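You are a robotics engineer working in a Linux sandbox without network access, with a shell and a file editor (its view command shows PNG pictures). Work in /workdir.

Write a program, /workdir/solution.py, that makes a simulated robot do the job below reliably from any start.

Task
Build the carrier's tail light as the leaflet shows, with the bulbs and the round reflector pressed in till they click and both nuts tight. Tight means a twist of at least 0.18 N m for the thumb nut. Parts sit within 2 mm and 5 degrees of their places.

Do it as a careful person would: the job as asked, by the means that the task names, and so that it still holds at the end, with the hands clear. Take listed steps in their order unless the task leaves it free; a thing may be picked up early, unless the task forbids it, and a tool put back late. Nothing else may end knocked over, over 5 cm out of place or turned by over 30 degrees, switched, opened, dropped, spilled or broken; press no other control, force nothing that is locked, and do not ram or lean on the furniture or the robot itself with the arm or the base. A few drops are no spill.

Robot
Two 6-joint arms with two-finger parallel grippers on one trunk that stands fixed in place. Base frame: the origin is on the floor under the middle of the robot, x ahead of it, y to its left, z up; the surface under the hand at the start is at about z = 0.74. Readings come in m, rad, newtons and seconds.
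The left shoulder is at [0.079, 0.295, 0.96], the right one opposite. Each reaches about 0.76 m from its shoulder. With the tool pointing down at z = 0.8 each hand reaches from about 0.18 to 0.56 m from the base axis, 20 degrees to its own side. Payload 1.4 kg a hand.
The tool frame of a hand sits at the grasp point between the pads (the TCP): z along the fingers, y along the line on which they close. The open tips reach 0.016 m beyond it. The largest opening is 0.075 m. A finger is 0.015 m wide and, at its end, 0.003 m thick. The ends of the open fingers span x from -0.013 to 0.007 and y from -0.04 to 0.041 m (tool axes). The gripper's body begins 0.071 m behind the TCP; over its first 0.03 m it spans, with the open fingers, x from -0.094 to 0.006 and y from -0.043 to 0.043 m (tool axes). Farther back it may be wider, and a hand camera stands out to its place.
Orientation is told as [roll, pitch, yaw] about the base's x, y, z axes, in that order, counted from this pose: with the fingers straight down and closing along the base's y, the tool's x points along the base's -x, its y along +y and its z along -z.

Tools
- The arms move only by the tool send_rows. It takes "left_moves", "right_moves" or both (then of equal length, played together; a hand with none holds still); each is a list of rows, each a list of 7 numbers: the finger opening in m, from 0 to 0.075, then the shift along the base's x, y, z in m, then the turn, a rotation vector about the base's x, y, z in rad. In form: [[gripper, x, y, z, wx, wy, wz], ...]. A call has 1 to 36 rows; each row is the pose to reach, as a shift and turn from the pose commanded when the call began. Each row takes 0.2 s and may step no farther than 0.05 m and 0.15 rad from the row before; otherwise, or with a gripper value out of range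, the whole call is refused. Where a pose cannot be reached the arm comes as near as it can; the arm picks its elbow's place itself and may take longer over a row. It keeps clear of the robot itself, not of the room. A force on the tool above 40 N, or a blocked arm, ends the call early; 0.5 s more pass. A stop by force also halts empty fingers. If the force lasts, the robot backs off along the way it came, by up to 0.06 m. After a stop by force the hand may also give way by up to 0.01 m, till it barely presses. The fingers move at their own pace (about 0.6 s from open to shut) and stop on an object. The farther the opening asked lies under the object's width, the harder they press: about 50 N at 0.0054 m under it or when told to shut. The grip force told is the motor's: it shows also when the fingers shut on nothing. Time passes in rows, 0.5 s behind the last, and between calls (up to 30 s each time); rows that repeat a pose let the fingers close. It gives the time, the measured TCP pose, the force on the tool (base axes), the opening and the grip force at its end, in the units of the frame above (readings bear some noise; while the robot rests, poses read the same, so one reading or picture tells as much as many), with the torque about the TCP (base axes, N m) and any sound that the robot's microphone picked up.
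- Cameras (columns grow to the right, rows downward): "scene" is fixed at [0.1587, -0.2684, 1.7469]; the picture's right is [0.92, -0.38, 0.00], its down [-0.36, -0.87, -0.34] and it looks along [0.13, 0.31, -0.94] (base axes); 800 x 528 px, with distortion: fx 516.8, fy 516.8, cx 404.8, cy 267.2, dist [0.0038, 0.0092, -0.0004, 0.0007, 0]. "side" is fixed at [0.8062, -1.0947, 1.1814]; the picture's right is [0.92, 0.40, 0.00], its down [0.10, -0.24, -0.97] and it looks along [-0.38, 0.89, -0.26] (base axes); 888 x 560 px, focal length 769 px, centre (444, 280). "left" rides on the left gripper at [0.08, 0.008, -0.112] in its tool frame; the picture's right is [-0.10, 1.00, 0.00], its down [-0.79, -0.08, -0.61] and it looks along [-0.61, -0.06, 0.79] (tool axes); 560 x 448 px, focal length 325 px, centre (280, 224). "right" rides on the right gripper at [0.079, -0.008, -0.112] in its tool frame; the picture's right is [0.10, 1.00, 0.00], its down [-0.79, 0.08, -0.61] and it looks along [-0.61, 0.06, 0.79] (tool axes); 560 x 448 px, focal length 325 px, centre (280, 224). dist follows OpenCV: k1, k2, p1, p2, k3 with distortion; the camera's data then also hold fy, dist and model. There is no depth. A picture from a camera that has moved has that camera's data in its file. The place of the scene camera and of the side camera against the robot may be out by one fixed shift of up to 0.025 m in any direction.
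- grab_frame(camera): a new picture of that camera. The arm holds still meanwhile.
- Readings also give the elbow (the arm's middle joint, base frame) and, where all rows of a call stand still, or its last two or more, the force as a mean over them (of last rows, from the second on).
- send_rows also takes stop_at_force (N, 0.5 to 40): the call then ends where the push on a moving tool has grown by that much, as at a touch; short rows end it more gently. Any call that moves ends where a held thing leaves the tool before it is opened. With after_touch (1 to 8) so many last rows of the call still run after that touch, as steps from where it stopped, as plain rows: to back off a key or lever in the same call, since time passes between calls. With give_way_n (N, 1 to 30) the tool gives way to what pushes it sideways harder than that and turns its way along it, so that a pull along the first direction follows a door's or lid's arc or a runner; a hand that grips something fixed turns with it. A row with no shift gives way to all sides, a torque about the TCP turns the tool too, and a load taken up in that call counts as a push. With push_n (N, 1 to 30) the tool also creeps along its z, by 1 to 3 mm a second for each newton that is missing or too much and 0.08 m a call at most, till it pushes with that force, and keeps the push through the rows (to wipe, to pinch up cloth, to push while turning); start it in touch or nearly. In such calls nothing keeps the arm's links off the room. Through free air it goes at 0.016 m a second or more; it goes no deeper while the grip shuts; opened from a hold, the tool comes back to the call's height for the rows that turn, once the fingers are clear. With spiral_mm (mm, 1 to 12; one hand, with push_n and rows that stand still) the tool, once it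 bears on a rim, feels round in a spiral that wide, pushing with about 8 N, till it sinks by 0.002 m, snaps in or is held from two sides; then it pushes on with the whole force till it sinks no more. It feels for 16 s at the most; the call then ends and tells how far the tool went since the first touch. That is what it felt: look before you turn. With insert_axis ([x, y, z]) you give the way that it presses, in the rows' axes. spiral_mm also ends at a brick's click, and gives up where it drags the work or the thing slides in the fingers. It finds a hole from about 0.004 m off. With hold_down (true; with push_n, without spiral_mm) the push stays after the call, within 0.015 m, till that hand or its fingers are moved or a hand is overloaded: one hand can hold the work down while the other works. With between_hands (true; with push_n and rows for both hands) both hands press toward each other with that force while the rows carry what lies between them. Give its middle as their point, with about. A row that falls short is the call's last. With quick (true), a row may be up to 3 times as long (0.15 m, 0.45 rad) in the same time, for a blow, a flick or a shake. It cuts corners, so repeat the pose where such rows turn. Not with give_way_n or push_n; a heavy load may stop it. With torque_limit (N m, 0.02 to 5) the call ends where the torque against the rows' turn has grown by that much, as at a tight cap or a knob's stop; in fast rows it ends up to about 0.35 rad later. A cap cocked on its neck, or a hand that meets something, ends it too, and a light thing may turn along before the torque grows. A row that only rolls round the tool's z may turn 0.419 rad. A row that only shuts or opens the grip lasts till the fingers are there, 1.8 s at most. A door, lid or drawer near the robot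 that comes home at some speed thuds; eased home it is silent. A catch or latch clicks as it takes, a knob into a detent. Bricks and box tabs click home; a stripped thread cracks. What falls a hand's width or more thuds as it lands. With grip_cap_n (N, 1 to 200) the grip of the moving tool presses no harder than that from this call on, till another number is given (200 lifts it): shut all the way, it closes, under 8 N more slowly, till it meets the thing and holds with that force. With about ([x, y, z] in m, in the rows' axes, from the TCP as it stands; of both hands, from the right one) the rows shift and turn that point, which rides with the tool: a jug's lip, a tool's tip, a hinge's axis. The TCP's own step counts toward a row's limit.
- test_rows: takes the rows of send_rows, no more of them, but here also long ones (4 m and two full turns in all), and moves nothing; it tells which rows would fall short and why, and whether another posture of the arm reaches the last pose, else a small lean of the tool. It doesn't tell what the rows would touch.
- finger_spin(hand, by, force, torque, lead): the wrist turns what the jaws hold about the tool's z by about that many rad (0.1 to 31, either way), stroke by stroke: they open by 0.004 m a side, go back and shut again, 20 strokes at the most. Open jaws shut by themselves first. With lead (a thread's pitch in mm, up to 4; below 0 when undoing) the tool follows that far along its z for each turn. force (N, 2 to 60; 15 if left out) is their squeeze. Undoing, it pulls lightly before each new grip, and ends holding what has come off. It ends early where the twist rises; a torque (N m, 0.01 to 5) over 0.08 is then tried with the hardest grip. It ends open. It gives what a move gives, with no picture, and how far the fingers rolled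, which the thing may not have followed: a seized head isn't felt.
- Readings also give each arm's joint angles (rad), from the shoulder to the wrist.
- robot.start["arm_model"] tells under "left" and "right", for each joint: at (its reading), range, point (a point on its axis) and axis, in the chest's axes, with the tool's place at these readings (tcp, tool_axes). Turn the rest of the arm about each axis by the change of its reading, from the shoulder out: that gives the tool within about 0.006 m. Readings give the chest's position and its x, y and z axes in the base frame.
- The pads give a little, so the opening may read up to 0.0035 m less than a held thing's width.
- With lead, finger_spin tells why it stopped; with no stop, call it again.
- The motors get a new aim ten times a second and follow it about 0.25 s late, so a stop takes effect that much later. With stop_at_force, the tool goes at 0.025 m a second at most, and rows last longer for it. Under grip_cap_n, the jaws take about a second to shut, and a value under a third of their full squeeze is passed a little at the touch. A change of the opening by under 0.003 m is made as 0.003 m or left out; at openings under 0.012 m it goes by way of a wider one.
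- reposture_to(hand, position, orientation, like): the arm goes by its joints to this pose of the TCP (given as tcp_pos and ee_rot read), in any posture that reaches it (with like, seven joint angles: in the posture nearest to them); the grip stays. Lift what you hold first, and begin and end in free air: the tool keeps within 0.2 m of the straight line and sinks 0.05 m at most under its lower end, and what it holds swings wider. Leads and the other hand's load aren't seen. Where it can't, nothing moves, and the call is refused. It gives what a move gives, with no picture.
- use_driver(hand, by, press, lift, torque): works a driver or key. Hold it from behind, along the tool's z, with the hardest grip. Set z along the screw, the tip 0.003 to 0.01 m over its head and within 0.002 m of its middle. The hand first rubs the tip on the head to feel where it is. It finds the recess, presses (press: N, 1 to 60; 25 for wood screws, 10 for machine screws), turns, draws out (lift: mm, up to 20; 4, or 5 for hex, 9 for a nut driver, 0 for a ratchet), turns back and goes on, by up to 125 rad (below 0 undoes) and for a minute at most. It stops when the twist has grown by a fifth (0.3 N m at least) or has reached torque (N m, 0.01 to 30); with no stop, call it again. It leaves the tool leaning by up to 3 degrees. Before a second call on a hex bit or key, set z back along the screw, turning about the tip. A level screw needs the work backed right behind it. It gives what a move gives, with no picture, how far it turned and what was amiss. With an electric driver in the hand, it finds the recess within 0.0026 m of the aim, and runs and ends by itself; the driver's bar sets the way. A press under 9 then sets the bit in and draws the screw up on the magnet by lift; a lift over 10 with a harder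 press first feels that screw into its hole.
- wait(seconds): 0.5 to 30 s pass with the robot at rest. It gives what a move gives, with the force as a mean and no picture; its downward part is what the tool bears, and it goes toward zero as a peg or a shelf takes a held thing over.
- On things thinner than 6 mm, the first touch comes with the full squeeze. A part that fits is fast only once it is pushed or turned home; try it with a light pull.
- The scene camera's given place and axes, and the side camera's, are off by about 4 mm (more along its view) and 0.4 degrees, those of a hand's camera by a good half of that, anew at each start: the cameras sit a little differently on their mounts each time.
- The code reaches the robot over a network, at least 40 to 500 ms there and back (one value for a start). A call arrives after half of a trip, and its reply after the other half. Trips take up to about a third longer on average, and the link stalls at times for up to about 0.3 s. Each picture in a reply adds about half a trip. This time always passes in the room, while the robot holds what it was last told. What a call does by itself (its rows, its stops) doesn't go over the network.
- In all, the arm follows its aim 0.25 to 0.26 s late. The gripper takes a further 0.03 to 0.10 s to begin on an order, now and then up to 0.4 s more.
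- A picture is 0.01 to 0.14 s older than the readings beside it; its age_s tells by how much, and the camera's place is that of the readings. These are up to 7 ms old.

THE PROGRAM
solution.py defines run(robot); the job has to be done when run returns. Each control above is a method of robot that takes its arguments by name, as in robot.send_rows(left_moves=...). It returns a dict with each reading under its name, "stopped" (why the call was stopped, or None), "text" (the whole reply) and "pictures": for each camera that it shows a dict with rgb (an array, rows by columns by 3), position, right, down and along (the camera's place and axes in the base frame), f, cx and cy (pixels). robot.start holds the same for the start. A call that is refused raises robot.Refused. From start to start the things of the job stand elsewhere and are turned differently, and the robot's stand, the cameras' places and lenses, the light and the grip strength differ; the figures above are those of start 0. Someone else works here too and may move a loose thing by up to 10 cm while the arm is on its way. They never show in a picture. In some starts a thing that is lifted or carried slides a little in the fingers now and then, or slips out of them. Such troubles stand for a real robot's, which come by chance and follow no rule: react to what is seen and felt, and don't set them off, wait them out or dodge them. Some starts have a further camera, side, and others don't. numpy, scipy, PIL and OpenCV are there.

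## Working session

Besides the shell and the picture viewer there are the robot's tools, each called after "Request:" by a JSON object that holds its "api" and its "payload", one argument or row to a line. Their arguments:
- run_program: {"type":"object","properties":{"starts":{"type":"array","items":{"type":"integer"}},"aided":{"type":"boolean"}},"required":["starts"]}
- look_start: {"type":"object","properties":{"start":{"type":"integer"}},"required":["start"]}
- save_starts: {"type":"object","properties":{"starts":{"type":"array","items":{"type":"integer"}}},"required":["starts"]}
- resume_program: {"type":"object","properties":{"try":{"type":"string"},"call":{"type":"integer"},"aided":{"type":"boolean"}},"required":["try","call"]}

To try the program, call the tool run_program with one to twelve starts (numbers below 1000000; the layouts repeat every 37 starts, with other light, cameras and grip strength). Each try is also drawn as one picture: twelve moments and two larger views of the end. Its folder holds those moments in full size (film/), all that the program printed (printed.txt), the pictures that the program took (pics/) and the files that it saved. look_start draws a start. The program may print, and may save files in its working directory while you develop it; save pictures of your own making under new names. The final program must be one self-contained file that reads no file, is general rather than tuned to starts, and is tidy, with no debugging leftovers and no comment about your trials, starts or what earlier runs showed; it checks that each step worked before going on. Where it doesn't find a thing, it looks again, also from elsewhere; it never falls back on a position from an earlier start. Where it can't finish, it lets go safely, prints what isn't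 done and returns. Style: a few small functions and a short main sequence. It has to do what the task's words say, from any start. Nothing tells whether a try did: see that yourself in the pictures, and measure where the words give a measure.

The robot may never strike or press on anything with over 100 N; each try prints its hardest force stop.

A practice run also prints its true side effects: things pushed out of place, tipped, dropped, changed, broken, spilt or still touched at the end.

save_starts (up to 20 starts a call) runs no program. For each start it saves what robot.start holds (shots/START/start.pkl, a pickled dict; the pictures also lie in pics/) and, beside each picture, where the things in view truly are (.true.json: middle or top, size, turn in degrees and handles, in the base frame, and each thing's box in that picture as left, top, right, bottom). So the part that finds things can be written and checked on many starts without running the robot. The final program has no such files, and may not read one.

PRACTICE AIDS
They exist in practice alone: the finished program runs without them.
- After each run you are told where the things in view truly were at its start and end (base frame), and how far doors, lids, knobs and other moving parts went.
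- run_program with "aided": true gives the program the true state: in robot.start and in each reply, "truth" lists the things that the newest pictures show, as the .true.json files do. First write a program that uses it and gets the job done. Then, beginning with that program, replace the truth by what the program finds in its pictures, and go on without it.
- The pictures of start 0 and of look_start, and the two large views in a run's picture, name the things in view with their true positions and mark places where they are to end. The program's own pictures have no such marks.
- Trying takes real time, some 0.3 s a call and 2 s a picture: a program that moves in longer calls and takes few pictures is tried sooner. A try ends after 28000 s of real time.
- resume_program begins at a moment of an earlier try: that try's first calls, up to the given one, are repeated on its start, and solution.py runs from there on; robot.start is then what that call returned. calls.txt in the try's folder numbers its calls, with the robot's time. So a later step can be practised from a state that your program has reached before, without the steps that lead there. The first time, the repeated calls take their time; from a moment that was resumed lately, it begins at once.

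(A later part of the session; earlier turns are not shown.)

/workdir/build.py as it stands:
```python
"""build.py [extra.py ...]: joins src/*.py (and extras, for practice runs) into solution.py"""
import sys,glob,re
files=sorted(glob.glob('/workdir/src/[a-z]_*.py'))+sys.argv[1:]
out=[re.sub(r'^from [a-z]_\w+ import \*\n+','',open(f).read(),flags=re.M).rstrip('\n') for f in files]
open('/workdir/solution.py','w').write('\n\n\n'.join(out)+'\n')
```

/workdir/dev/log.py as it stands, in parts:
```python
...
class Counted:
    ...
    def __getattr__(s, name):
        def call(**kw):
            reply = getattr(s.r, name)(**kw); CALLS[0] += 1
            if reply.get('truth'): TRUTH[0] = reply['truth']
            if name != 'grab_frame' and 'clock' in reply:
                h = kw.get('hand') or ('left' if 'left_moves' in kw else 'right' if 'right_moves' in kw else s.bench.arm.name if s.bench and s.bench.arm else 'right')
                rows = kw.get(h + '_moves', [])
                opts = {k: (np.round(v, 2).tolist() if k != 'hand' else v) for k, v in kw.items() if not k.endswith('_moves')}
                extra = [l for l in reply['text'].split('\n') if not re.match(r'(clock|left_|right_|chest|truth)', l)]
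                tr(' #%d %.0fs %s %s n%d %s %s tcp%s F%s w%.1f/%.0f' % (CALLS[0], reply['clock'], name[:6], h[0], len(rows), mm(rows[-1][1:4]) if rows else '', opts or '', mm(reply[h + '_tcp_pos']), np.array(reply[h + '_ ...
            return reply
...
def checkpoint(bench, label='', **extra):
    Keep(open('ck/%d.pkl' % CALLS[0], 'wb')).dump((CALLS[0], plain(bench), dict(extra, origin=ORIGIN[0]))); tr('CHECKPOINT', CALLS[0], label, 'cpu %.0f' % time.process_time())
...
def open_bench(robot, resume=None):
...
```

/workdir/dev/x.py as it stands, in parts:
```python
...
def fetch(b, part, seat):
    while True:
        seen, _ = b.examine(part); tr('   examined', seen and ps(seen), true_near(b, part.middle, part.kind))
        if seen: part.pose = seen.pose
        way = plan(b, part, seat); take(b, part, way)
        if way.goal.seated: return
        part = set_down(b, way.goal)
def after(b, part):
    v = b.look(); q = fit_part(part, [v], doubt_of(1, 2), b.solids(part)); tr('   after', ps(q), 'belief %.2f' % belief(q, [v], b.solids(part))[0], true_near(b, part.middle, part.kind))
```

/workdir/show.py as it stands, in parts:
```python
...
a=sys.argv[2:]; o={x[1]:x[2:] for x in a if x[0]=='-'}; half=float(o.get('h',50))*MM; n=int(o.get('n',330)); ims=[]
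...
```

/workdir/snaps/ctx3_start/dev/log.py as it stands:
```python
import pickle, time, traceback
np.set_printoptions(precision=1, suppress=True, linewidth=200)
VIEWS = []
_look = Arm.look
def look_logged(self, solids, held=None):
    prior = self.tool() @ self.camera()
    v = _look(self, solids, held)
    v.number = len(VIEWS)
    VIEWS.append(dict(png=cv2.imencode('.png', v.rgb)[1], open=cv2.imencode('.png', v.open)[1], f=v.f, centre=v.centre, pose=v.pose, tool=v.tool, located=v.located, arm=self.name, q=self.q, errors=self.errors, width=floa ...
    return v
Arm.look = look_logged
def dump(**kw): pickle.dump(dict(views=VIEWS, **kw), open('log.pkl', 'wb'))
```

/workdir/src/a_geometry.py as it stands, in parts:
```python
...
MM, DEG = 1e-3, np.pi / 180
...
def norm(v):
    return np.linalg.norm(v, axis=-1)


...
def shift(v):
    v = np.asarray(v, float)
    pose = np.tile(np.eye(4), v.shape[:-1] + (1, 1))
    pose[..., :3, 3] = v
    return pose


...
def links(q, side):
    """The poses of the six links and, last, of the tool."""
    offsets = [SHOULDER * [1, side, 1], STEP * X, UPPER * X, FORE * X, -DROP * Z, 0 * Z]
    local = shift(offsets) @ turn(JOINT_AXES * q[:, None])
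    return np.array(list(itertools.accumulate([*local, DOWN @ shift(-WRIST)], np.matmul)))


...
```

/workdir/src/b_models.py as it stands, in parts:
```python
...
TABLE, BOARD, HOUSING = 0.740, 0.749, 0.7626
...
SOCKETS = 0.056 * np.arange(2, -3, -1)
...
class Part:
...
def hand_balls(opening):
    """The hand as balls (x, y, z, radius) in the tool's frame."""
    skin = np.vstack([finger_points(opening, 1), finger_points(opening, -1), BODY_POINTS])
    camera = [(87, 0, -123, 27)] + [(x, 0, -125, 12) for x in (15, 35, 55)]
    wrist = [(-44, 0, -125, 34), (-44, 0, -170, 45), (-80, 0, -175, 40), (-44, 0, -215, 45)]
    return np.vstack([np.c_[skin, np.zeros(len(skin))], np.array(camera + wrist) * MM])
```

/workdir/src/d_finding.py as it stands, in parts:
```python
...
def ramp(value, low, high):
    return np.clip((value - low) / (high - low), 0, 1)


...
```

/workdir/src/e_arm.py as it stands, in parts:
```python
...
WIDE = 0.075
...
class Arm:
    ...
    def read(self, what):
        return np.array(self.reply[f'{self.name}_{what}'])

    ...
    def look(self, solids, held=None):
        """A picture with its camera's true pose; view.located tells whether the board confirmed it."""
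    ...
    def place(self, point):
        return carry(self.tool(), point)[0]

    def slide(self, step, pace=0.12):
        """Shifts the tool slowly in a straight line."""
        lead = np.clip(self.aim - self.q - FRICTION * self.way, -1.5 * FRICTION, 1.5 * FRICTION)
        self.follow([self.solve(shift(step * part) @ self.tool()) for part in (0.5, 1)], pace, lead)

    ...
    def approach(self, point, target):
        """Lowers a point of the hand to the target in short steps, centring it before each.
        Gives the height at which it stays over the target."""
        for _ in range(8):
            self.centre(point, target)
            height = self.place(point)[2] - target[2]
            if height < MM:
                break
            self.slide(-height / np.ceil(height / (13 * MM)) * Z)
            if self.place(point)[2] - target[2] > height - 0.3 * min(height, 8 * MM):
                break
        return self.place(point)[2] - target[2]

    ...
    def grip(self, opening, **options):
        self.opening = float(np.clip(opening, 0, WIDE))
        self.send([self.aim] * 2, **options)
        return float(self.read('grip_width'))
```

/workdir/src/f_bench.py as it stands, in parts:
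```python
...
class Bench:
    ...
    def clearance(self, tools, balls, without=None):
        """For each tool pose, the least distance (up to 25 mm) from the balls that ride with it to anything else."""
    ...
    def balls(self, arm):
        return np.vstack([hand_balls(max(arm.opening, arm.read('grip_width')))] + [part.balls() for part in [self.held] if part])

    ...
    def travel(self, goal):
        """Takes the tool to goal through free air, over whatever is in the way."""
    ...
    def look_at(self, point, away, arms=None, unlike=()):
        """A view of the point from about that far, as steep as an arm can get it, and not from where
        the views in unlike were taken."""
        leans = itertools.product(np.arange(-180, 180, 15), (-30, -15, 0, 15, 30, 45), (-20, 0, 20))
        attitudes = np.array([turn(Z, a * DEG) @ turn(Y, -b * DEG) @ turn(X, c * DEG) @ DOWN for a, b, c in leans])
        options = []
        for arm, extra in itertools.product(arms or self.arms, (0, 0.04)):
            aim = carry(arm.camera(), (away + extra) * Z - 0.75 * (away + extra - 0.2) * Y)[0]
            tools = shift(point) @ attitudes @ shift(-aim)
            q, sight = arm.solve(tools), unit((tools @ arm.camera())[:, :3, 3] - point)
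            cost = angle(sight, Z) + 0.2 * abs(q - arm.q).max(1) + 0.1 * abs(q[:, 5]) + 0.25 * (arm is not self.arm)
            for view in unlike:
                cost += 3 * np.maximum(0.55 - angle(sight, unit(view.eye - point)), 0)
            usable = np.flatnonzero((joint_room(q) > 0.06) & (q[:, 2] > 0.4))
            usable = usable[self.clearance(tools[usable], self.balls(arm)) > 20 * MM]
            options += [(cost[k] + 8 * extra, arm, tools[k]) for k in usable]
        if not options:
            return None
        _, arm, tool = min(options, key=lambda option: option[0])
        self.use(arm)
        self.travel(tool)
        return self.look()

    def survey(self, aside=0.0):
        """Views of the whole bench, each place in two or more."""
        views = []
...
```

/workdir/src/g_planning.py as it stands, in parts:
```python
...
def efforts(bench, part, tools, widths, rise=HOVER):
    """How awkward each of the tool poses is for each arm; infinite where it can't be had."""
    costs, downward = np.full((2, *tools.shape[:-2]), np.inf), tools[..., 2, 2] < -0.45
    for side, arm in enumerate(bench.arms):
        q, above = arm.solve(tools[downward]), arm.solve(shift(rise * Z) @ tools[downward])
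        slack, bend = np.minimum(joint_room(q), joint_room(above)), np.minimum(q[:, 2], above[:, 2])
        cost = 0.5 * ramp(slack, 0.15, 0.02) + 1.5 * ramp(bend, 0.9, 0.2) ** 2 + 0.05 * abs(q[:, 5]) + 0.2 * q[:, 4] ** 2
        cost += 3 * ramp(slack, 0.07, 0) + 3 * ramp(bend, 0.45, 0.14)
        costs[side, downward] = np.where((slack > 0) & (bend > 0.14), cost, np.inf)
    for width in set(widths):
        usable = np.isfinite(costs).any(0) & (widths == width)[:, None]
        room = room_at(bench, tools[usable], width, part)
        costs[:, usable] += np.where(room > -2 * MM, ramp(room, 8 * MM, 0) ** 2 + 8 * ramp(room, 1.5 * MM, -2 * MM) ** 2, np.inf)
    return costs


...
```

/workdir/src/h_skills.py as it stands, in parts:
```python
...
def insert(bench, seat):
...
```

```bash
cd /workdir && grep -v '^ #[0-9]* [0-9]*s \(send_r\|wait\)' runs/018_start0/trace.txt | cut -c1-220 | grep -v ' look ' | head -90; grep -n 'heard' runs/018_start0/trace.txt | cut -c1-200
```

```text
   examined bulb[27.1 -226.0 749.7] ax(-0.2 -0.1) ['bulb[27.0 -226.0 767.0] t0 z[0.749, 0.785]']
PLAN bulb[27.1 -226.0 749.7] ax(-0.2 -0.1) white -> bulb[0.0 112.0 770.0] ax(0.0 0.0) right cost 1.5 lean 5 depth 12.5 tool z [-0.08, -0.03, -1.0]
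   approached [26.3 -226.2 777.8] miss [-0.5 -0.1 0.1]
   in hand bulb[-4.6 -0.4 39.9] ax(4.7 0.3) moved [0.2 -0.3 -0.0] belief 0.30 world bulb[31.1 -224.2 782.1] ax(0.3 0.3) mid [31.2 -224.1 800.1] ['bulb[31.0 -224.0 799.0] t2 z[0.781, 0.818]']
   in hand bulb[-4.7 -0.2 40.1] ax(4.5 0.2) moved [-0.2 0.1 0.1] belief 0.34 world bulb[6.9 113.9 807.2] ax(-0.4 -0.0) mid [6.8 113.9 825.2] ['bulb[6.0 113.0 824.0] t2 z[0.806, 0.843]']
   approached [0.0 112.0 785.4] miss [0.0 0.2 -5.7]
   in hand bulb[-4.7 -0.3 40.1] ax(4.5 0.2) moved [-0.0 -0.1 0.0] belief 0.17 world bulb[-0.3 112.6 780.1] ax(0.9 0.5) mid [-0.0 112.7 798.1] ['bulb[0.0 112.0 797.0] t3 z[0.779, 0.816]']
   touched down from [-0.5 1.4 7.9] miss [-0.0 1.6 0.8]
   after bulb[0.2 112.7 771.9] ax(0.1 -1.1) belief 0.55 ['bulb[0.0 112.0 788.0] t0 z[0.77, 0.806]']
   approached [0.0 112.0 809.0] miss [-0.2 -0.5 -1.4]
CLICK True
   after bulb[0.2 111.9 770.6] ax(0.3 -0.2) belief 0.57 ['bulb[0.0 112.0 787.0] t0 z[0.769, 0.805]']
CHECKPOINT 274 bulb cpu 2
   examined None ['bulb[27.0 -268.0 767.0] t0 z[0.749, 0.785]']
PLAN bulb[26.8 -267.9 749.6] ax(0.3 -0.1) white -> bulb[0.0 56.0 770.0] ax(0.0 0.0) right cost 0.9 lean 0 depth 12.5 tool z [-0.0, 0.0, -1.0]
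   approached [26.2 -268.0 777.7] miss [0.3 0.2 -2.6]
   in hand bulb[0.9 -0.2 36.4] ax(-2.1 -0.1) moved [0.2 -0.2 -0.3] belief 0.34 world bulb[30.4 -267.9 781.3] ax(1.6 0.5) mid [30.9 -267.7 799.3] ['bulb[31.0 -268.0 799.0] t1 z[0.78, 0.817]']
   in hand bulb[0.8 -0.3 36.5] ax(-1.7 0.1) moved [0.0 -0.1 0.1] belief 0.44 world bulb[3.5 58.7 804.7] ax(-0.2 -0.6) mid [3.5 58.5 822.7] ['bulb[3.0 59.0 822.0] t2 z[0.803, 0.84]']
   approached [0.0 56.0 785.4] miss [-0.1 -0.1 -1.3]
   in hand bulb[0.8 -0.1 36.6] ax(-1.7 0.1) moved [0.0 0.2 0.0] belief 0.43 world bulb[0.1 55.1 784.2] ax(-0.1 0.1) mid [0.1 55.1 802.2] ['bulb[0.0 55.0 801.0] t2 z[0.783, 0.819]']
   touched down from [-0.1 -0.3 12.7] miss [0.4 -0.2 0.3]
   after bulb[0.1 56.2 771.3] ax(-0.9 -0.6) belief 0.67 ['bulb[0.0 56.0 788.0] t0 z[0.77, 0.806]']
   approached [0.0 56.0 809.0] miss [1.4 1.4 -2.1]
CLICK True
   after bulb[-0.1 56.0 770.5] ax(-0.3 -0.1) belief 0.54 ['bulb[0.0 56.0 787.0] t0 z[0.769, 0.805]']
CHECKPOINT 326 bulb cpu 3
   examined bulb[-156.9 -215.8 757.8] ax(-88.0 1.6) ['bulb[-175.0 -215.0 758.0] t90 z[0.747, 0.77]']
PLAN bulb[-156.9 -215.8 757.8] ax(-88.0 1.6) white -> bulb[-99.0 -124.4 758.3] ax(30.0 -60.0) right cost 6.5 lean 110 depth 12.5 tool z [-0.32, 0.01, -0.95]
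   approached [-186.4 -214.6 758.0] miss [0.4 0.1 -1.1]
   in hand bulb[-26.8 -0.1 1.4] ax(71.6 0.1) moved [-1.7 -0.1 -1.1] belief 0.26 world bulb[-152.8 -213.3 788.2] ax(-88.0 1.8) mid [-170.8 -212.7 788.0] ['bulb[-170.0 -213.0 788.0] t90 z[0.777, 0.8]']
   in hand bulb[-27.2 0.1 1.6] ax(73.0 -0.1) moved [-0.3 0.1 -0.2] belief 0.32 world bulb[-101.5 -124.1 771.5] ax(29.6 -60.4) mid [-92.6 -139.8 771.8] ['bulb[-93.0 -139.0 772.0] t90 z[0.76, 0.783]']
   approached [-99.0 -124.4 762.3] miss [-0.1 0.2 0.1]
   touched down from [-0.1 0.2 4.1] miss [-0.4 -0.5 -0.9]
   examined bulb[-100.4 -125.3 758.3] ax(31.5 -58.5) ['bulb[-91.0 -140.0 758.0] t90 z[0.747, 0.77]']
PLAN bulb[-100.4 -125.3 758.3] ax(31.5 -58.5) white -> bulb[-100.5 86.9 750.1] ax(1.7 9.8) right cost 4.1 lean -60 depth 12.5 tool z [-0.27, 0.44, -0.86]
   approached [-86.5 -148.0 758.7] miss [-0.2 0.0 0.9]
   in hand bulb[22.3 -0.1 27.8] ax(-59.1 0.4) moved [0.3 0.1 0.5] belief 0.61 world bulb[-99.0 -124.1 787.2] ax(31.5 -58.5) mid [-89.5 -139.4 787.1] ['bulb[-90.0 -140.0 788.0] t90 z[0.776, 0.8]']
   in hand bulb[22.3 -0.1 27.7] ax(-59.1 0.3) moved [-0.0 -0.1 -0.1] belief 0.47 world bulb[-98.7 86.1 761.6] ax(2.5 10.4) mid [-98.0 89.4 779.3] ['bulb[-98.0 88.0 779.0] t10 z[0.759, 0.799]']
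   approached [-100.5 86.9 754.1] miss [0.2 0.4 -1.1]
   touched down from [0.2 0.4 2.9] miss [-0.4 -0.3 -0.1]
   examined bulb[-101.0 85.6 749.0] ax(0.5 -0.3) ['bulb[-101.0 86.0 767.0] t0 z[0.749, 0.785]']
PLAN bulb[-101.0 85.6 749.0] ax(0.5 -0.3) white -> bulb[0.0 0.0 770.0] ax(0.0 0.0) left cost 0.8 lean 0 depth 12.5 tool z [-0.01, 0.01, -1.0]
   approached [-101.6 86.3 777.1] miss [-0.3 0.0 -1.9]
   in hand bulb[-1.6 -0.4 37.2] ax(-0.3 0.2) moved [0.3 -0.3 -0.4] belief 0.61 world bulb[-99.3 84.5 781.3] ax(0.9 -0.5) mid [-99.0 84.3 799.3] ['bulb[-99.0 84.0 799.0] t0 z[0.781, 0.817]']
   in hand bulb[-1.4 -0.6 37.0] ax(-0.7 0.5) moved [0.1 -0.2 -0.1] belief 0.33 world bulb[-0.4 -3.2 805.4] ax(0.4 -0.0) mid [-0.2 -3.2 823.4] ['bulb[0.0 -3.0 823.0] t1 z[0.804, 0.841]']
   approached [0.0 0.0 785.4] miss [-0.3 0.1 -4.4]
   in hand bulb[-1.4 -0.5 37.0] ax(-0.6 0.5) moved [0.0 0.1 0.0] belief 0.20 world bulb[-0.4 0.9 780.8] ax(0.3 -0.7) mid [-0.3 0.7 798.8] ['bulb[0.0 1.0 798.0] t1 z[0.78, 0.816]']
   touched down from [-0.0 -0.4 10.7] miss [-0.1 -0.1 0.3]
   after bulb[-0.2 -0.5 771.3] ax(1.2 0.2) belief 0.63 ['bulb[0.0 0.0 788.0] t0 z[0.77, 0.806]']
   approached [0.0 0.0 809.0] miss [0.1 0.1 -2.1]
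CLICK True
   after bulb[0.1 -0.0 770.5] ax(0.2 -0.1) belief 0.56 ['bulb[0.0 0.0 787.0] t0 z[0.769, 0.805]']
CHECKPOINT 447 bulb cpu 10
   examined bulb[0.8 -289.0 759.3] ax(0.4 -88.6) ['bulb[1.0 -307.0 759.0] t90 z[0.747, 0.77]']
PLAN bulb[0.8 -289.0 759.3] ax(0.4 -88.6) white -> bulb[-103.1 72.3 758.3] ax(10.0 80.0) right cost 6.7 lean -90 depth 12.5 tool z [0.34, -0.02, -0.94]
   approached [0.5 -315.3 760.4] miss [-0.3 -0.1 -0.4]
   in hand bulb[26.7 -0.0 12.1] ax(-89.8 0.0) moved [-0.2 0.0 -0.3] belief 0.39 world bulb[1.0 -288.7 789.3] ax(0.0 -89.3) mid [1.0 -306.7 789.5] ['bulb[1.0 -307.0 788.0] t90 z[0.776, 0.8]']
   in hand bulb[26.7 -0.2 12.5] ax(-89.0 0.1) moved [-0.1 -0.1 0.0] belief 0.60 world bulb[-104.6 69.9 771.6] ax(10.5 79.5) mid [-101.3 87.6 771.9] ['bulb[-101.0 88.0 771.0] t91 z[0.757, 0.784]']
   approached [-103.1 72.3 762.3] miss [-0.1 -0.2 -2.0]
   touched down from [-0.1 -0.2 2.0] miss [-0.3 0.3 0.6]
   examined bulb[-109.7 74.0 758.7] ax(10.9 79.1) ['bulb[-106.0 92.0 758.0] t90 z[0.747, 0.77]']
PLAN bulb[-109.7 74.0 758.7] ax(10.9 79.1) white -> bulb[-129.7 -48.5 749.5] ax(-0.9 -4.9) left cost 4.0 lean -55 depth 12.5 tool z [-0.25, -0.53, -0.81]
   approached [-104.4 100.5 760.0] miss [0.2 -0.1 -0.5]
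   in hand bulb[21.9 -0.1 27.1] ax(-53.9 0.2) moved [-0.1 -0.1 -0.8] belief 0.55 world bulb[-106.1 74.3 791.2] ax(10.9 78.9) mid [-102.7 91.9 791.8] ['bulb[-103.0 92.0 790.0] t90 z[0.779, 0.802]']
   in hand bulb[21.9 -0.1 26.9] ax(-53.5 0.1) moved [0.1 -0.0 -0.3] belief 0.48 world bulb[-130.8 -46.7 759.6] ax(-0.9 -4.6) mid [-131.1 -48.2 777.5] ['bulb[-132.0 -49.0 777.0] t7 z[0.758, 0.796]']
   approached [-129.7 -48.5 753.5] miss [0.3 -0.2 -2.8]
   touched down from [0.3 -0.2 1.2] miss [0.1 -0.3 0.6]
   examined bulb[-129.7 -49.0 749.1] ax(-0.1 -0.8) ['bulb[-129.0 -49.0 767.0] t0 z[0.749, 0.785]']
PLAN bulb[-129.7 -49.0 749.1] ax(-0.1 -0.8) white -> bulb[0.0 -56.0 770.0] ax(0.0 0.0) right cost 0.8 lean 0 depth 12.5 tool z [0.0, 0.01, -1.0]
   approached [-129.9 -50.0 777.2] miss [0.6 -0.2 -0.5]
   in hand bulb[0.8 0.3 37.8] ax(-2.2 -0.7) moved [-0.1 0.1 -0.4] belief 0.31 world bulb[-125.6 -44.5 781.9] ax(0.6 -0.0) mid [-125.4 -44.6 799.9] ['bulb[-126.0 -45.0 800.0] t1 z[0.781, 0.818]']
   in hand bulb[1.1 0.3 37.5] ax(-2.6 -0.7) moved [0.1 -0.0 -0.2] belief 0.38 world bulb[2.1 -54.4 807.2] ax(-0.1 -0.0) mid [2.1 -54.4 825.2] ['bulb[2.0 -55.0 824.0] t2 z[0.806, 0.843]']
   approached [0.0 -56.0 785.4] miss [-1.1 -0.6 -2.0]
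   in hand bulb[1.1 0.3 37.5] ax(-2.6 -0.7) moved [0.0 -0.0 0.0] belief 0.22 world bulb[-1.4 -56.4 783.3] ax(0.8 0.3) mid [-1.2 -56.3 801.3] ['bulb[-1.0 -57.0 801.0] t1 z[0.782, 0.819]']
   touched down from [-0.3 -0.2 12.9] miss [0.6 0.2 1.3]
   after bulb[-0.0 -55.7 771.8] ax(0.2 0.3) belief 0.78 ['bulb[0.0 -56.0 788.0] t0 z[0.77, 0.806]']
   approached [0.0 -56.0 809.0] miss [-0.0 -0.3 0.1]
CLICK True
   after bulb[-0.0 -55.7 770.6] ax(0.2 0.2) belief 0.56 ['bulb[0.0 -56.0 787.0] t0 z[0.769, 0.805]']
CHECKPOINT 573 bulb cpu 17
   examined None ['bulb[168.0 -271.0 749.0] t90 z[0.74, 0.759]']
PLAN bulb[157.9 -256.6 750.5] ax(33.8 -56.2) white -> bulb[-103.1 72.3 758.3] ax(10.0 80.0) right cost 5.7 lean -95 depth 12.5 tool z [0.04, -0.06, -1.0]
   approached [172.3 -278.4 750.5] miss [-0.8 -0.2 -5.0]
   in hand bulb[25.9 -0.4 5.6] ax(-85.7 0.3) moved [-0.1 -0.3 0.1] belief 0.48 world bulb[158.6 -256.6 781.5] ax(34.0 -56.0) mid [168.6 -271.6 781.6] ['bulb[169.0 -272.0 781.0] t90 z[0.77, 0.791]']
   in hand bulb[25.9 -0.3 6.0] ax(-87.2 0.2) moved [-0.0 0.0 -0.1] belief 0.47 world bulb[-103.7 69.8 769.0] ax(10.7 79.2) mid [-100.4 87.5 769.4] ['bulb[-100.0 88.0 768.0] t90 z[0.758, 0.778]']
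   approached [-103.1 72.3 762.3] miss [0.1 0.2 0.0]
   touched down from [0.1 0.2 4.0] miss [-0.7 -0.1 0.4]
   examined bulb[-101.8 72.0 759.1] ax(10.2 79.8) ['bulb[-99.0 90.0 759.0] t90 z[0.747, 0.77]']
PLAN bulb[-101.8 72.0 759.1] ax(10.2 79.8) white -> bulb[-130.0 -50.0 749.0] ax(0.0 0.0) left cost 3.2 lean -50 depth 12.5 tool z [-0.11, -0.63, -0.77]
   approached [-97.0 98.9 760.3] miss [-0.2 -0.1 0.0]
78: #271 350s send_r r n3 [-7.8 -15.0 -26.3]  tcp[368.4 142.0 824.3] F[ 1.   1.6 16.8] w0.4/0 right joints allow a turn about the tool's z of: [0.0, -0.349] | heard: snap
143: #323 412s send_r r n3 [-11.3 -9.6 -22.0]  tcp[367.2 88.9 824.4] F[-5.3 -4.7 14.2] w0.0/0 right joints allow a turn about the tool's z of: [3.84, -0.349] | heard: snap
291: #444 569s send_r l n3 [-3.8 2.8 -16.9]  tcp[370.3 10.8 820.8] F[ 4.4 -3.7 17. ] w0.0/38 left joints allow a turn about the tool's z of: [2.094, -2.094] | heard: snap
444: #570 741s send_r r n3 [-4.3 -3.5 -15.8]  tcp[368.7 -25.8 821.3] F[ 1.7  1.6 16.9] w0.0/37 right joints allow a turn about the tool's z of: [2.094, -2.094] | heard: snap
597: #696 911s send_r r n3 [-4.5 -2.5 -13.2]  tcp[368.6 -81.5 819.3] F[-1.3 -0.9 23.2] w0.0/19 right joints allow a turn about the tool's z of: [2.094, -2.094] | heard: snap
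```

```bash
cd /workdir && sed -i "s/(clock|left_|right_|chest|truth)/(clock|left_|right_|chest|truth|\\\\w+ joints allow)/" dev/log.py && grep -n "joints allow" dev/log.py | cut -c1-160; sed -n '38,60p' runs/018_start0/trace.txt | sed 's/right joints allow.*//' | cut -c1-150; ./py - <<'E'
import numpy as np
np.set_printoptions(precision=1,suppress=True,linewidth=200)
for l in open('/workdir/runs/018_start0/lags.txt'):
    w=l.split(); n=int(w[0]); v=np.array(w[5:],float).reshape(4,6)*1e3
    if 238<=n<=256: print(n,w[3],w[4],'daim',v[2]-v[1],'dq',v[3]-v[0],'lag',v[2]-v[3])
E
```

```text
19:                extra = [l for l in reply['text'].split('\n') if not re.match(r'(clock|left_|right_|chest|truth|\w+ joints allow)', l)]
 #236 313s send_r r n1 [-7.2 -3.7 0.0]  tcp[364.5 142.5 848.8] F[-10.2 -12.4  -1.5] w17.6/24 
 #237 314s send_r r n1 [6.1 4.9 0.5]  tcp[370.3 147.0 851.9] F[-7.6 -8.5 -2.1] w17.6/24 
 #238 315s send_r r n1 [-3.3 -2.6 -0.3]  tcp[367.0 145.9 851.5] F[-3.  -4.1 -1.2] w17.6/24 
 #239 316s send_r r n1 [1.3 -1.0 -0.6]  tcp[367.9 145.2 851.4] F[ 0.7  1.1 -0.7] w17.6/24 
 #240 317s send_r r n3 [-0.5 -0.0 -12.1]  tcp[366.2 143.2 837.2] F[-7.4 -7.5 -1.4] w17.6/24 
 #241 318s send_r r n1 [2.0 3.9 0.9]  tcp[370.1 147.1 842.0] F[-5.8 -7.1  0.4] w17.6/24 
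 #242 319s send_r r n1 [-3.2 -3.2 -0.5]  tcp[367.1 145.2 841.2] F[ 1.1  0.8 -0.8] w17.6/24 
 #243 320s send_r r n1 [0.5 0.6 0.1]  tcp[367.2 145.3 841.2] F[-0.6  0.7 -0.7] w17.6/24 
 #244 321s send_r r n1 [0.5 0.6 0.1]  tcp[366.7 144.9 837.5] F[ 2.5  2.7 -0.5] w17.6/24 
 #245 322s send_r r n2 [-2.8 -3.3 -15.4]  tcp[365.0 143.4 828.6] F[4.1 3.3 1.7] w17.6/24 
 #246 323s send_r r n1 [5.8 5.6 0.8]  tcp[368.7 147.3 826.8] F[-5.4 -5.8  0. ] w17.6/23 
 #247 324s send_r r n1 [-1.1 -1.3 -0.3]  tcp[367.7 146.7 825.9] F[2.7 1.9 0.1] w17.6/23 
 #248 325s send_r r n1 [-0.3 -0.7 -0.2]  tcp[369.1 146.0 825.9] F[ -9.4 -11.4  -1.2] w17.6/23 
 #249 326s send_r r n1 [-1.5 0.0 0.3]  tcp[367.6 146.2 826.8] F[ -9.1 -10.3  -0.4] w17.6/23 
   approached [0.0 112.0 785.4] miss [0.0 0.2 -5.7]
 #250 look r ok tool [-0.3 114.3 820.4] corr [-0.3 0.4 0.4] n 207 0.83
   in hand bulb[-4.7 -0.3 40.1] ax(4.5 0.2) moved [-0.0 -0.1 0.0] belief 0.17 world bulb[-0.3 112.6 780.1] ax(0.9 0.5) mid [-0.0 112.7 798.1] ['bulb[0
 #251 328s send_r r n1 [1.1 -0.9 -0.5]  tcp[367.9 146.4 822.6] F[ 3.6  3.4 -0.3] w17.6/23 
 #252 329s send_r r n1 [-0.1 -0.5 -0.1]  tcp[367.0 146.0 823.1] F[ -9.1 -11.   -1.3] w17.6/23 
 #253 330s send_r r n1 [3.8 3.6 0.6]  tcp[369.4 146.2 824.6] F[-8.9 -8.9 -0.5] w17.6/23 
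 #254 331s send_r r n1 [-3.7 -2.1 -0.1]  tcp[367.1 147.2 824.8] F[10.5 11.6 -1. ] w17.6/23 
 #255 332s send_r r n3 [-2.2 -2.5 -19.2]  tcp[368.1 147.2 817.8] F[3.3 2.3 3.2] w17.6/23 
   touched down from [-0.5 1.4 7.9] miss [-0.0 1.6 0.8]
238 centre approach daim [  0.    0.    0.  -17.5   4.9   0. ] dq [ 2.8  2.2  4.9 -8.3  1.6  0.2] lag [  1.4   3.8 -13.8  -6.7   3.6  -2.8]
239 centre approach daim [  0.    0.    0.    0.  -10.1   0. ] dq [-0.5  0.1 -0.6 -0.4 -5.3  0.7] lag [  1.9   3.7 -13.2  -6.3  -1.1  -3.5]
240 follow slide daim [ 0.7  1.1 49.7 45.6  0.  -0.7] dq [ 0.  -0.4 54.1 42.   0.  -0.9] lag [  2.7   5.3 -17.6  -2.7  -1.2  -3.4]
241 centre approach daim [ 0.   0.   0.  18.2  5.9  0. ] dq [ -1.2   2.5 -11.   10.9   1.2   0.9] lag [ 3.8  2.7 -6.6  4.7  3.5 -4.3]
242 centre approach daim [  0.    0.    0.  -19.    2.2   0. ] dq [  1.2  -4.   -6.  -18.1   2.3   0.2] lag [ 2.6  6.7 -0.6  3.8  3.4 -4.5]
243 centre approach daim [0.  0.  0.  3.2 0.  0. ] dq [ 0.2  2.8  5.4  4.6 -0.7 -0.3] lag [ 2.4  4.  -6.   2.4  4.1 -4.1]
244 centre approach daim [0.  0.  0.  3.6 0.  0. ] dq [ 0.2  5.1 24.6 19.5 -0.  -0.2] lag [  2.2  -1.1 -30.6 -13.5   4.1  -3.9]
245 follow slide daim [ 0.2 -7.1 44.7 30.5 -0.5 -0.4] dq [-0.3  4.2 43.5 33.1  3.1 -1.2] lag [  2.7 -12.5 -29.4 -16.1   0.5  -3.1]
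246 centre approach daim [ 0.   0.   0.  34.  -4.7  0. ] dq [-0.5 -7.6 -5.3 21.9 -0.2  2.6] lag [  3.2  -4.9 -24.1  -4.   -4.   -5.7]
247 centre approach daim [ 0.   0.   0.  -7.3  0.   0. ] dq [ 1.   1.8  6.4  1.2 -1.  -0.6] lag [  2.2  -6.8 -30.6 -12.5  -3.   -5.1]
248 centre approach daim [ 0.   0.   0.  -2.9 -1.4  0. ] dq [ -2.1  -5.5 -11.4  -7.9  -2.5   0.4] lag [  4.3  -1.3 -19.2  -7.6  -1.9  -5.5]
249 centre approach daim [ 0.   0.   0.  -3.9  7.1  0. ] dq [  2.1  -4.3 -12.5 -14.    0.9  -1.6] lag [ 2.2  3.  -6.7  2.5  4.3 -3.8]
251 centre insert daim [ 0.   0.   0.   0.  -8.8  0. ] dq [ 0.  -1.  14.7 17.7 -0.7 -0.2] lag [  2.1   4.1 -21.4 -15.2  -3.9  -3.7]
252 centre insert daim [ 0.   0.   0.  -1.9 -1.2  0. ] dq [ 0.9  3.9  5.3  0.  -0.5  1.2] lag [  1.2   0.2 -26.7 -17.1  -4.5  -4.9]
253 centre insert daim [ 0.   0.   0.  22.1 -3.3  0. ] dq [ -2.   -2.3 -10.6  -3.3  -3.9  -0.3] lag [  3.2   2.4 -16.1   8.3  -4.   -4.5]
254 centre insert daim [  0.    0.    0.  -16.9   8.6   0. ] dq [ 4.1  2.   3.3 -0.1  1.5 -2. ] lag [ -0.9   0.4 -19.5  -8.5   3.2  -2.6]
255 follow slide daim [  0.4 -14.7  45.5  43.2  -0.7  -0.4] dq [-2.3 -6.2 16.4 23.6  2.9  0.1] lag [ 1.8 -8.1  9.6 11.  -0.4 -3. ]
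256 grip let_go daim [0. 0. 0. 0. 0. 0.] dq [ 1.2  0.9  3.4  0.2 -0.2  1. ] lag [ 0.5 -9.   6.2 10.8 -0.1 -4. ]
```

```bash
cd /workdir && cat > tmp/l2.py <<'E'
import sys,glob
sys.path.insert(0,'/workdir/src')
from a_geometry import *
np.set_printoptions(precision=1,suppress=True,linewidth=200)
R=[]
for f in sum([glob.glob('/workdir/runs/%s*/lags.txt'%a) for a in sys.argv[1:]],[]):
  for l in open(f):
    w=l.split(); v=np.array(w[5:],float).reshape(4,6)
    if w[3]=='centre':
        s=int(w[1]); q0,a0,a1,q1=v
        exp=q0.copy(); exp[3:5]=q1[3:5]
        R.append((q0[2],*(abs(q1-q0)[:3]*1e3),1e3*abs(links(q1,s)[6][2,3]-links(q0,s)[6][2,3]), 1e3*(a1-q1)[2]))
R=np.array(R)
for lo,hi in zip([0,.3,.4,.5,.6,.7,.8,1,1.3,1.8],[.3,.4,.5,.6,.7,.8,1,1.3,1.8,3]):
    m=(R[:,0]>=lo)&(R[:,0]<hi)
    if m.any(): print(lo,hi,m.sum(),'mean dq012,dz,lag2',R[m,1:].mean(0),'max',abs(R[m,1:]).max(0))
E
./py tmp/l2.py 015 017 018; grep -n "#24[0-9]" runs/018_start0/calls.txt | head -3; sed -n '240,246p' runs/018_start0/calls.txt | cut -c1-200
```

```text
0 0.3 4 mean dq012,dz,lag2 [   2.7   18.5   49.     2.5 -117.8] max [  5.1  30.7  72.6   4.9 154.2]
0.3 0.4 5 mean dq012,dz,lag2 [  2.4   2.6  13.2   2.4 -17.6] max [ 4.3  4.  29.9  5.8 23. ]
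0.4 0.5 16 mean dq012,dz,lag2 [  0.9   4.7  12.8   2.  -17.4] max [ 2.8 19.1 25.   4.8 55.8]
0.5 0.6 7 mean dq012,dz,lag2 [  1.8   3.9   7.8   0.8 -20.4] max [ 4.1  7.6 12.5  1.8 30.6]
0.6 0.7 9 mean dq012,dz,lag2 [ 1.3  2.2  3.7  0.8 -5.7] max [ 3.9  5.6  9.3  2.1 12.9]
0.7 0.8 11 mean dq012,dz,lag2 [1.4 2.  5.5 1.  4.5] max [ 3.2  8.8 23.3  3.2 17.3]
0.8 1 35 mean dq012,dz,lag2 [ 1.2  2.7  5.7  1.  -6.5] max [ 3.7  9.5 19.6  4.3 22.3]
1 1.3 46 mean dq012,dz,lag2 [1.6 2.  4.2 0.7 0.2] max [ 4.7  9.4 13.3  3.1 11. ]
1.3 1.8 153 mean dq012,dz,lag2 [1.7 1.8 2.6 0.7 1.2] max [ 5.5 10.8 21.6  2.8 24.1]
1.8 3 108 mean dq012,dz,lag2 [ 2.1  1.8  2.1  0.7 -0.6] max [ 6.3  8.6 10.9  3.3 18.8]
240 317.4 s send_rows
241 318.3 s send_rows
242 319.3 s send_rows
243 320.2 s send_rows
244 321.1 s send_rows
245 322.3 s send_rows
246 323.4 s send_rows
```

```bash
cd /workdir && grep -n -B8 "examined None" runs/018_start0/trace.txt | grep look; cat show.py | head -30; cat dv.py | head -40
```

```text
82- #274 look r ok tool [-0.8 108.1 838.7] corr [0.8 -0.5 -0.1] n 226 0.85
86- #276 look r ok tool [13.8 -257.9 822.7] corr [-0.5 0.4 0.1] n 154 0.74
88- #278 look r ok tool [4.7 -293.5 815.3] corr [-0.0 -0.6 0.1] n 179 0.82
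448- #573 look r ok tool [-1.2 -57.0 838.3] corr [0.9 0.9 0.5] n 206 0.76
452- #575 look r ok tool [157.8 -255.5 802.3] corr [-2.1 0.6 -1.2] n 108 0.90
455- #578 look r UNLOCATED tool [138.4 -280.7 801.4] corr [0.0 0.0 0.0] n 79 0.62
"""show.py RUN [-r] [-hHALF_MM] [-nPX] [-cCOLS] N... : zoom round the TCP (or whole with -h0), models overlaid unless -r"""
from dv import *
a=sys.argv[2:]; o={x[1]:x[2:] for x in a if x[0]=='-'}; half=float(o.get('h',50))*MM; n=int(o.get('n',330)); ims=[]
for k in [x for x in a if x[0]!='-']:
    v=view(sys.argv[1],k); P=[] if 'r' in o else [p for p in [v.held] if p]+v.parts
    c=np.array(eval(o['p']))*MM if 'p' in o else carry(v.tool,float(o.get('z',20))*MM*Z)[0]
    if half: ims.append(close(v,c,half,P,n,k,'r' not in o))
    else:
        im=v.rgb.copy()
        for p in P: dots(im,v.pixels(p.lines(v.eye)[0]))
        if 'r' not in o: dots(im,v.pixels(fixture_lines(v,v.solids)[0]),(255,0,255))
        cv2.putText(im,k,(2,14),0,.45,(0,255,255)); ims.append(im)
save('/workdir/tmp/show.png',sheet(ims,min(len(ims),int(o.get('c',4 if half else 2)))))
"""offline helpers for logs written by dev/log.py"""
import sys,glob,pickle,time; sys.path[:0]=['/workdir/src']
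from util import save,truth,load
from util import grid as sheet
import importlib,os
for f in sorted(glob.glob('/workdir/src/[a-z]_*.py')): globals().update(vars(importlib.import_module(os.path.basename(f)[:-3])))
__name__='dv'
np.set_printoptions(precision=1,suppress=True,linewidth=200)
def unpack(d):
    v=View(dict(rgb=cv2.imdecode(d['png'],1),f=d['f'],cx=d['centre'][0]+.5,cy=d['centre'][1]+.5),d['pose']); v.open=cv2.imdecode(d['open'],0); v.d=d; v.tool=d['tool']; v.located=d['located']; return v
def log(run): return pickle.load(open(f'/workdir/runs/{run}/log.pkl','rb'))
def dots(im,uv,c=(0,255,0),r=1.):
    for u in uv:
        if abs(u).max()<1e4: cv2.circle(im,tuple((u*8).round().astype(int)),int(8*r),c,-1,cv2.LINE_AA,3)
    return im
def close(v,c,half,parts=(),n=240,label='',fix=False):
    m=v.pixels(c); sc=n/(2*half*v.f/norm(v.eye-c)); A=np.array([[sc,0,n/2-sc*m[0]],[0,sc,n/2-sc*m[1]]]); im=cv2.warpAffine(v.rgb,A,(n,n),flags=cv2.INTER_CUBIC)
    if fix: dots(im,v.pixels(fixture_lines(v,FIXTURE_SOLIDS)[0])@A[:,:2].T+A[:,2],(255,0,255),1.2)
    for p,col in zip(parts,[(0,255,0),(0,200,255),(255,255,0)]*9): dots(im,v.pixels(p.lines(v.eye)[0])@A[:,:2].T+A[:,2],col,1.2)
    cv2.putText(im,str(label),(2,14),0,.45,(0,255,255)); return im
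RUNS={0:'006_start0',**{s:f'007_start{s}' for s in (1,6,13,19,20,26,27,29,33,34,36)}}
def survey_views(s):
    D=log(RUNS[s])['views']; bad={19:(5,6,7),6:(15,)}.get(s,())
    return [unpack(d) for k,d in enumerate(D) if d['located'] and k not in (0,9)+bad]
def true_parts(s):
    T=truth(s%37); o=np.array([t['centre'] for t in T if t['name']=='lens bezel'][0])*[1,1,0]-[.097,0,0]
    return [dict(t,kind=t['name'].split()[-1],at=np.array(t['centre'])-o) for t in T]
def mosaic(V,z=.757,res=.001):
    xs=np.arange(.33,-.27,-res); ys=np.arange(.45,-.45,-res)
    P=np.stack(np.meshgrid(xs,ys,[z],indexing='ij'),-1)[:,:,0]
    best=np.full(P.shape[:2],-9.); M=np.zeros(P.shape,np.uint8)
    for v in V:
        uv=v.pixels(P).astype(np.float32); ok=v.sample(v.open,uv)>0
        sc=np.where(ok,unit(v.eye-P)[...,2],-9); im=cv2.remap(v.rgb,uv,None,cv2.INTER_LINEAR)
        M[sc>best]=im[sc>best]; best=np.maximum(best,sc)
    return M
def close_cases(starts=(37,38,50,56,66,71,73)):
    for s in starts:
        L=log(f'008_start{s}'); T=true_parts(s); P=[Part(*p) for p in L['parts']]
        for kind,colour,mid,nums in L['pairs']:
```

```bash
cd /workdir && ./py show.py 018_start0 -r -h40 -n280 276 278 575 578 && cp tmp/show.png tmp/a.png && ./py show.py 018_start0 -r -h35 -n280 235 250 256 274 && ./py - <<'E'
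import cv2,numpy as np
cv2.imwrite('/workdir/tmp/show.png',np.vstack([cv2.imread('/workdir/tmp/a.png'),cv2.imread('/workdir/tmp/show.png')]))
E
ls runs/018_start0/views | tr '\n' ' '
```

```text
206.pkl 208.pkl 211.pkl 231.pkl 235.pkl 250.pkl 258.pkl 274.pkl 276.pkl 278.pkl 280.pkl 294.pkl 296.pkl 307.pkl 313.pkl 326.pkl 328.pkl 330.pkl 332.pkl 348.pkl 350.pkl 362.pkl 364.pkl 366.pkl 378.pkl 380.pkl 391.pkl 393.pkl 396.pkl 412.pkl 414.pkl 425.pkl 432.pkl 447.pkl 450.pkl 452.pkl 454.pkl 470.pkl 472.pkl 484.pkl 486.pkl 489.pkl 501.pkl 503.pkl 515.pkl 517.pkl 520.pkl 537.pkl 539.pkl 553.pkl 559.pkl 573.pkl 575.pkl 578.pkl 580.pkl 597.pkl 599.pkl 607.pkl 609.pkl 612.pkl 628.pkl 630.pkl 640.pkl 642.pkl 645.pkl 660.pkl 662.pkl 675.pkl 679.pkl 699.pkl Traceback (most recent call last):
  File "/workdir/show.py", line 5, in <module>
    v=view(sys.argv[1],k); P=[] if 'r' in o else [p for p in [v.held] if p]+v.parts
  File "/workdir/dv.py", line 48, in view
    v=unpack(pickle.load(open(f'{rundir(r)}/views/{n}.pkl','rb'))); v.parts=[Part(*p) for p in v.d['parts']]; v.held=v.d['held'] and Part(v.d['held'][0],v.tool@v.d['held'][1]); v.solids=v.d['solids']; return v
                         ~~~~^^^^^^^^^^^^^^^^^^^^^^^^^^^^^^^^^^^
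FileNotFoundError: [Errno 2] No such file or directory: '/workdir/runs/018_start0/views/256.pkl'
```

```bash
cd /workdir && ./py show.py 018_start0 -r -h35 -n280 235 250 258 274 && ./py - <<'E'
import cv2,numpy as np
cv2.imwrite('/workdir/tmp/show.png',np.vstack([cv2.imread('/workdir/tmp/a.png'),cv2.imread('/workdir/tmp/show.png')]))
E
```

```text
(no output)
```

View /workdir/tmp/show.png

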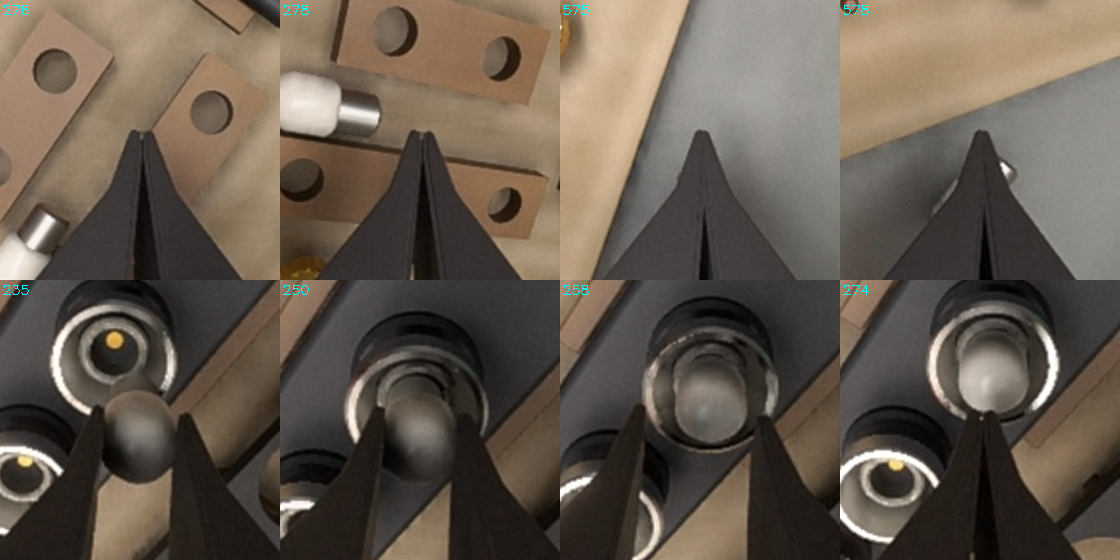

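```bash
cd /workdir && ./py - <<'E'
p='/workdir/src/f_bench.py'; s=open(p).read()
s=s.replace("usable = usable[self.clearance(tools[usable], self.balls(arm)) > 20 * MM]","usable = usable[self.clearance(tools[usable], hand_balls(WIDE)) > 20 * MM]")
s=s.replace("""        self.travel(tool)
        return self.look()
""","""        self.travel(tool)
        if arm.opening < WIDE:
            arm.grip(WIDE)
        return self.look()
""")
open(p,'w').write(s)
p='/workdir/src/g_planning.py'; s=open(p).read()
s=s.replace("3 * ramp(bend, 0.45, 0.14)","3 * ramp(bend, 0.6, 0.14)")
open(p,'w').write(s)
p='/workdir/src/e_arm.py'; s=open(p).read()
s=s.replace("""            if height < MM:
                break
            self.slide(-height / np.ceil(height / (13 * MM)) * Z)
            if self.place(point)[2] - target[2] > height - 0.3 * min(height, 8 * MM):
                break
""","""            if -2 * MM < height < 1.2 * MM:
                break
            self.slide(-height / np.ceil(abs(height) / (13 * MM)) * Z)
            if height > 0 and self.place(point)[2] - target[2] > height - 0.2 * min(height, 10 * MM):
                break
""")
open(p,'w').write(s)
E
cat > dev/e2.py <<'E'
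def run(robot):
    b = open_bench(robot, '/workdir/runs/018_start0/ck/699.pkl')
    for y, colour in zip(SOCKETS, ('orange', 'red', 'red', 'white', 'red')):
        seat = Part('lens', shift([0, y, HOUSING]), colour, True)
        part = min((p for p in b.parts if p.kind == 'lens' and p.colour == colour and not p.seated), key=lambda p: norm(p.middle - seat.middle))
        fetch(b, part, seat)
        part = insert(b, seat); after(b, part); part.pose, part.seated = seat.pose, True
        checkpoint(b, 'lens')
E
cat > tt.sh <<'E'
#!/bin/bash
# tt.sh RUN [width]: trace without the plain calls
grep -v '^ #[0-9]* [0-9]*s \(send_r\|wait\).*/[-0-9]* $' /workdir/runs/$1/trace.txt | grep -v ' look . ok' | cut -c1-${2:-200}
E
chmod +x tt.sh; ls runs/018_start0/ck; ./py build.py dev/log.py dev/x.py dev/e2.py
```

```text
274.pkl
326.pkl
447.pkl
573.pkl
699.pkl
```

Request:
{"api": "resume_program", "payload": {
  "try": "018_start0",
  "call": 699,
  "aided": true
}}

```text
start 0: the program ran to its end; ended at 1242 s after 281 calls; force stops 0; side effects: none; picture: runs/019_start0/film.png
truly, at the start (base frame, m): reflector cup middle [0.463, 0.322, 0.76], turned -90.0 degrees; orange lens middle [0.221, 0.174, 0.773], turned 143.0 degrees; reflector cup middle [0.52, 0.297, 0.756], turned 88.0 degrees; red lens middle [0.223, 0.051, 0.773], turned 91.0 degrees; reflector cup middle [0.391, 0.322, 0.76], turned -90.0 degrees; red lens middle [0.254, -0.33, 0.769], turned -54.0 degrees; reflector cup middle [0.31, 0.257, 0.76], turned 57.0 degrees; white lens middle [0.206, -0.108, 0.773], turned 121.0 degrees; reflector cup middle [0.305, 0.37, 0.757], turned -161.0 degrees; red lens middle [0.211, 0.37, 0.769], turned 144.0 degrees; lens bezel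 middle [0.47, 0.02, 0.763], turned -90.0 degrees; push-fit bulb middle [0.4, -0.206, 0.767], turned -90.0 degrees; push-fit bulb middle [0.4, -0.248, 0.767], turned -90.0 degrees; push-fit bulb middle [0.541, -0.251, 0.749], turned 123.0 degrees; push-fit bulb middle [0.198, -0.198, 0.758], turned -6.0 degrees; push-fit bulb middle [0.372, -0.287, 0.758], turned 87.0 degrees
truly, at the end (base frame, m): reflector cup middle [0.373, -0.035, 0.78], turned -141.0 degrees; orange lens middle [0.373, 0.132, 0.787], turned 150.0 degrees; reflector cup middle [0.372, 0.02, 0.78], turned 46.0 degrees; red lens middle [0.373, 0.076, 0.787], turned 71.0 degrees; reflector cup middle [0.373, 0.076, 0.78], turned -130.0 degrees; red lens middle [0.373, 0.02, 0.787], turned 70.0 degrees; reflector cup middle [0.374, 0.132, 0.78], turned 40.0 degrees; white lens middle [0.373, -0.035, 0.787], turned -170.0 degrees; reflector cup middle [0.373, -0.092, 0.78], turned 93.0 degrees; red lens middle [0.373, -0.092, 0.787], turned -172.0 degrees; lens bezel middle [0.47, 0.02, 0.763], turned -90.0 degrees; push-fit bulb middle [0.373, 0.132, 0.787], turned -168.0 degrees; push-fit bulb middle [0.373, 0.076, 0.787], turned 46.0 degrees; push-fit bulb middle [0.373, -0.092, 0.787], turned 81.0 degrees; push-fit bulb middle [0.373, 0.02, 0.787], turned -99.0 degrees; push-fit bulb middle [0.373, -0.036, 0.787], turned -26.0 degrees
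```

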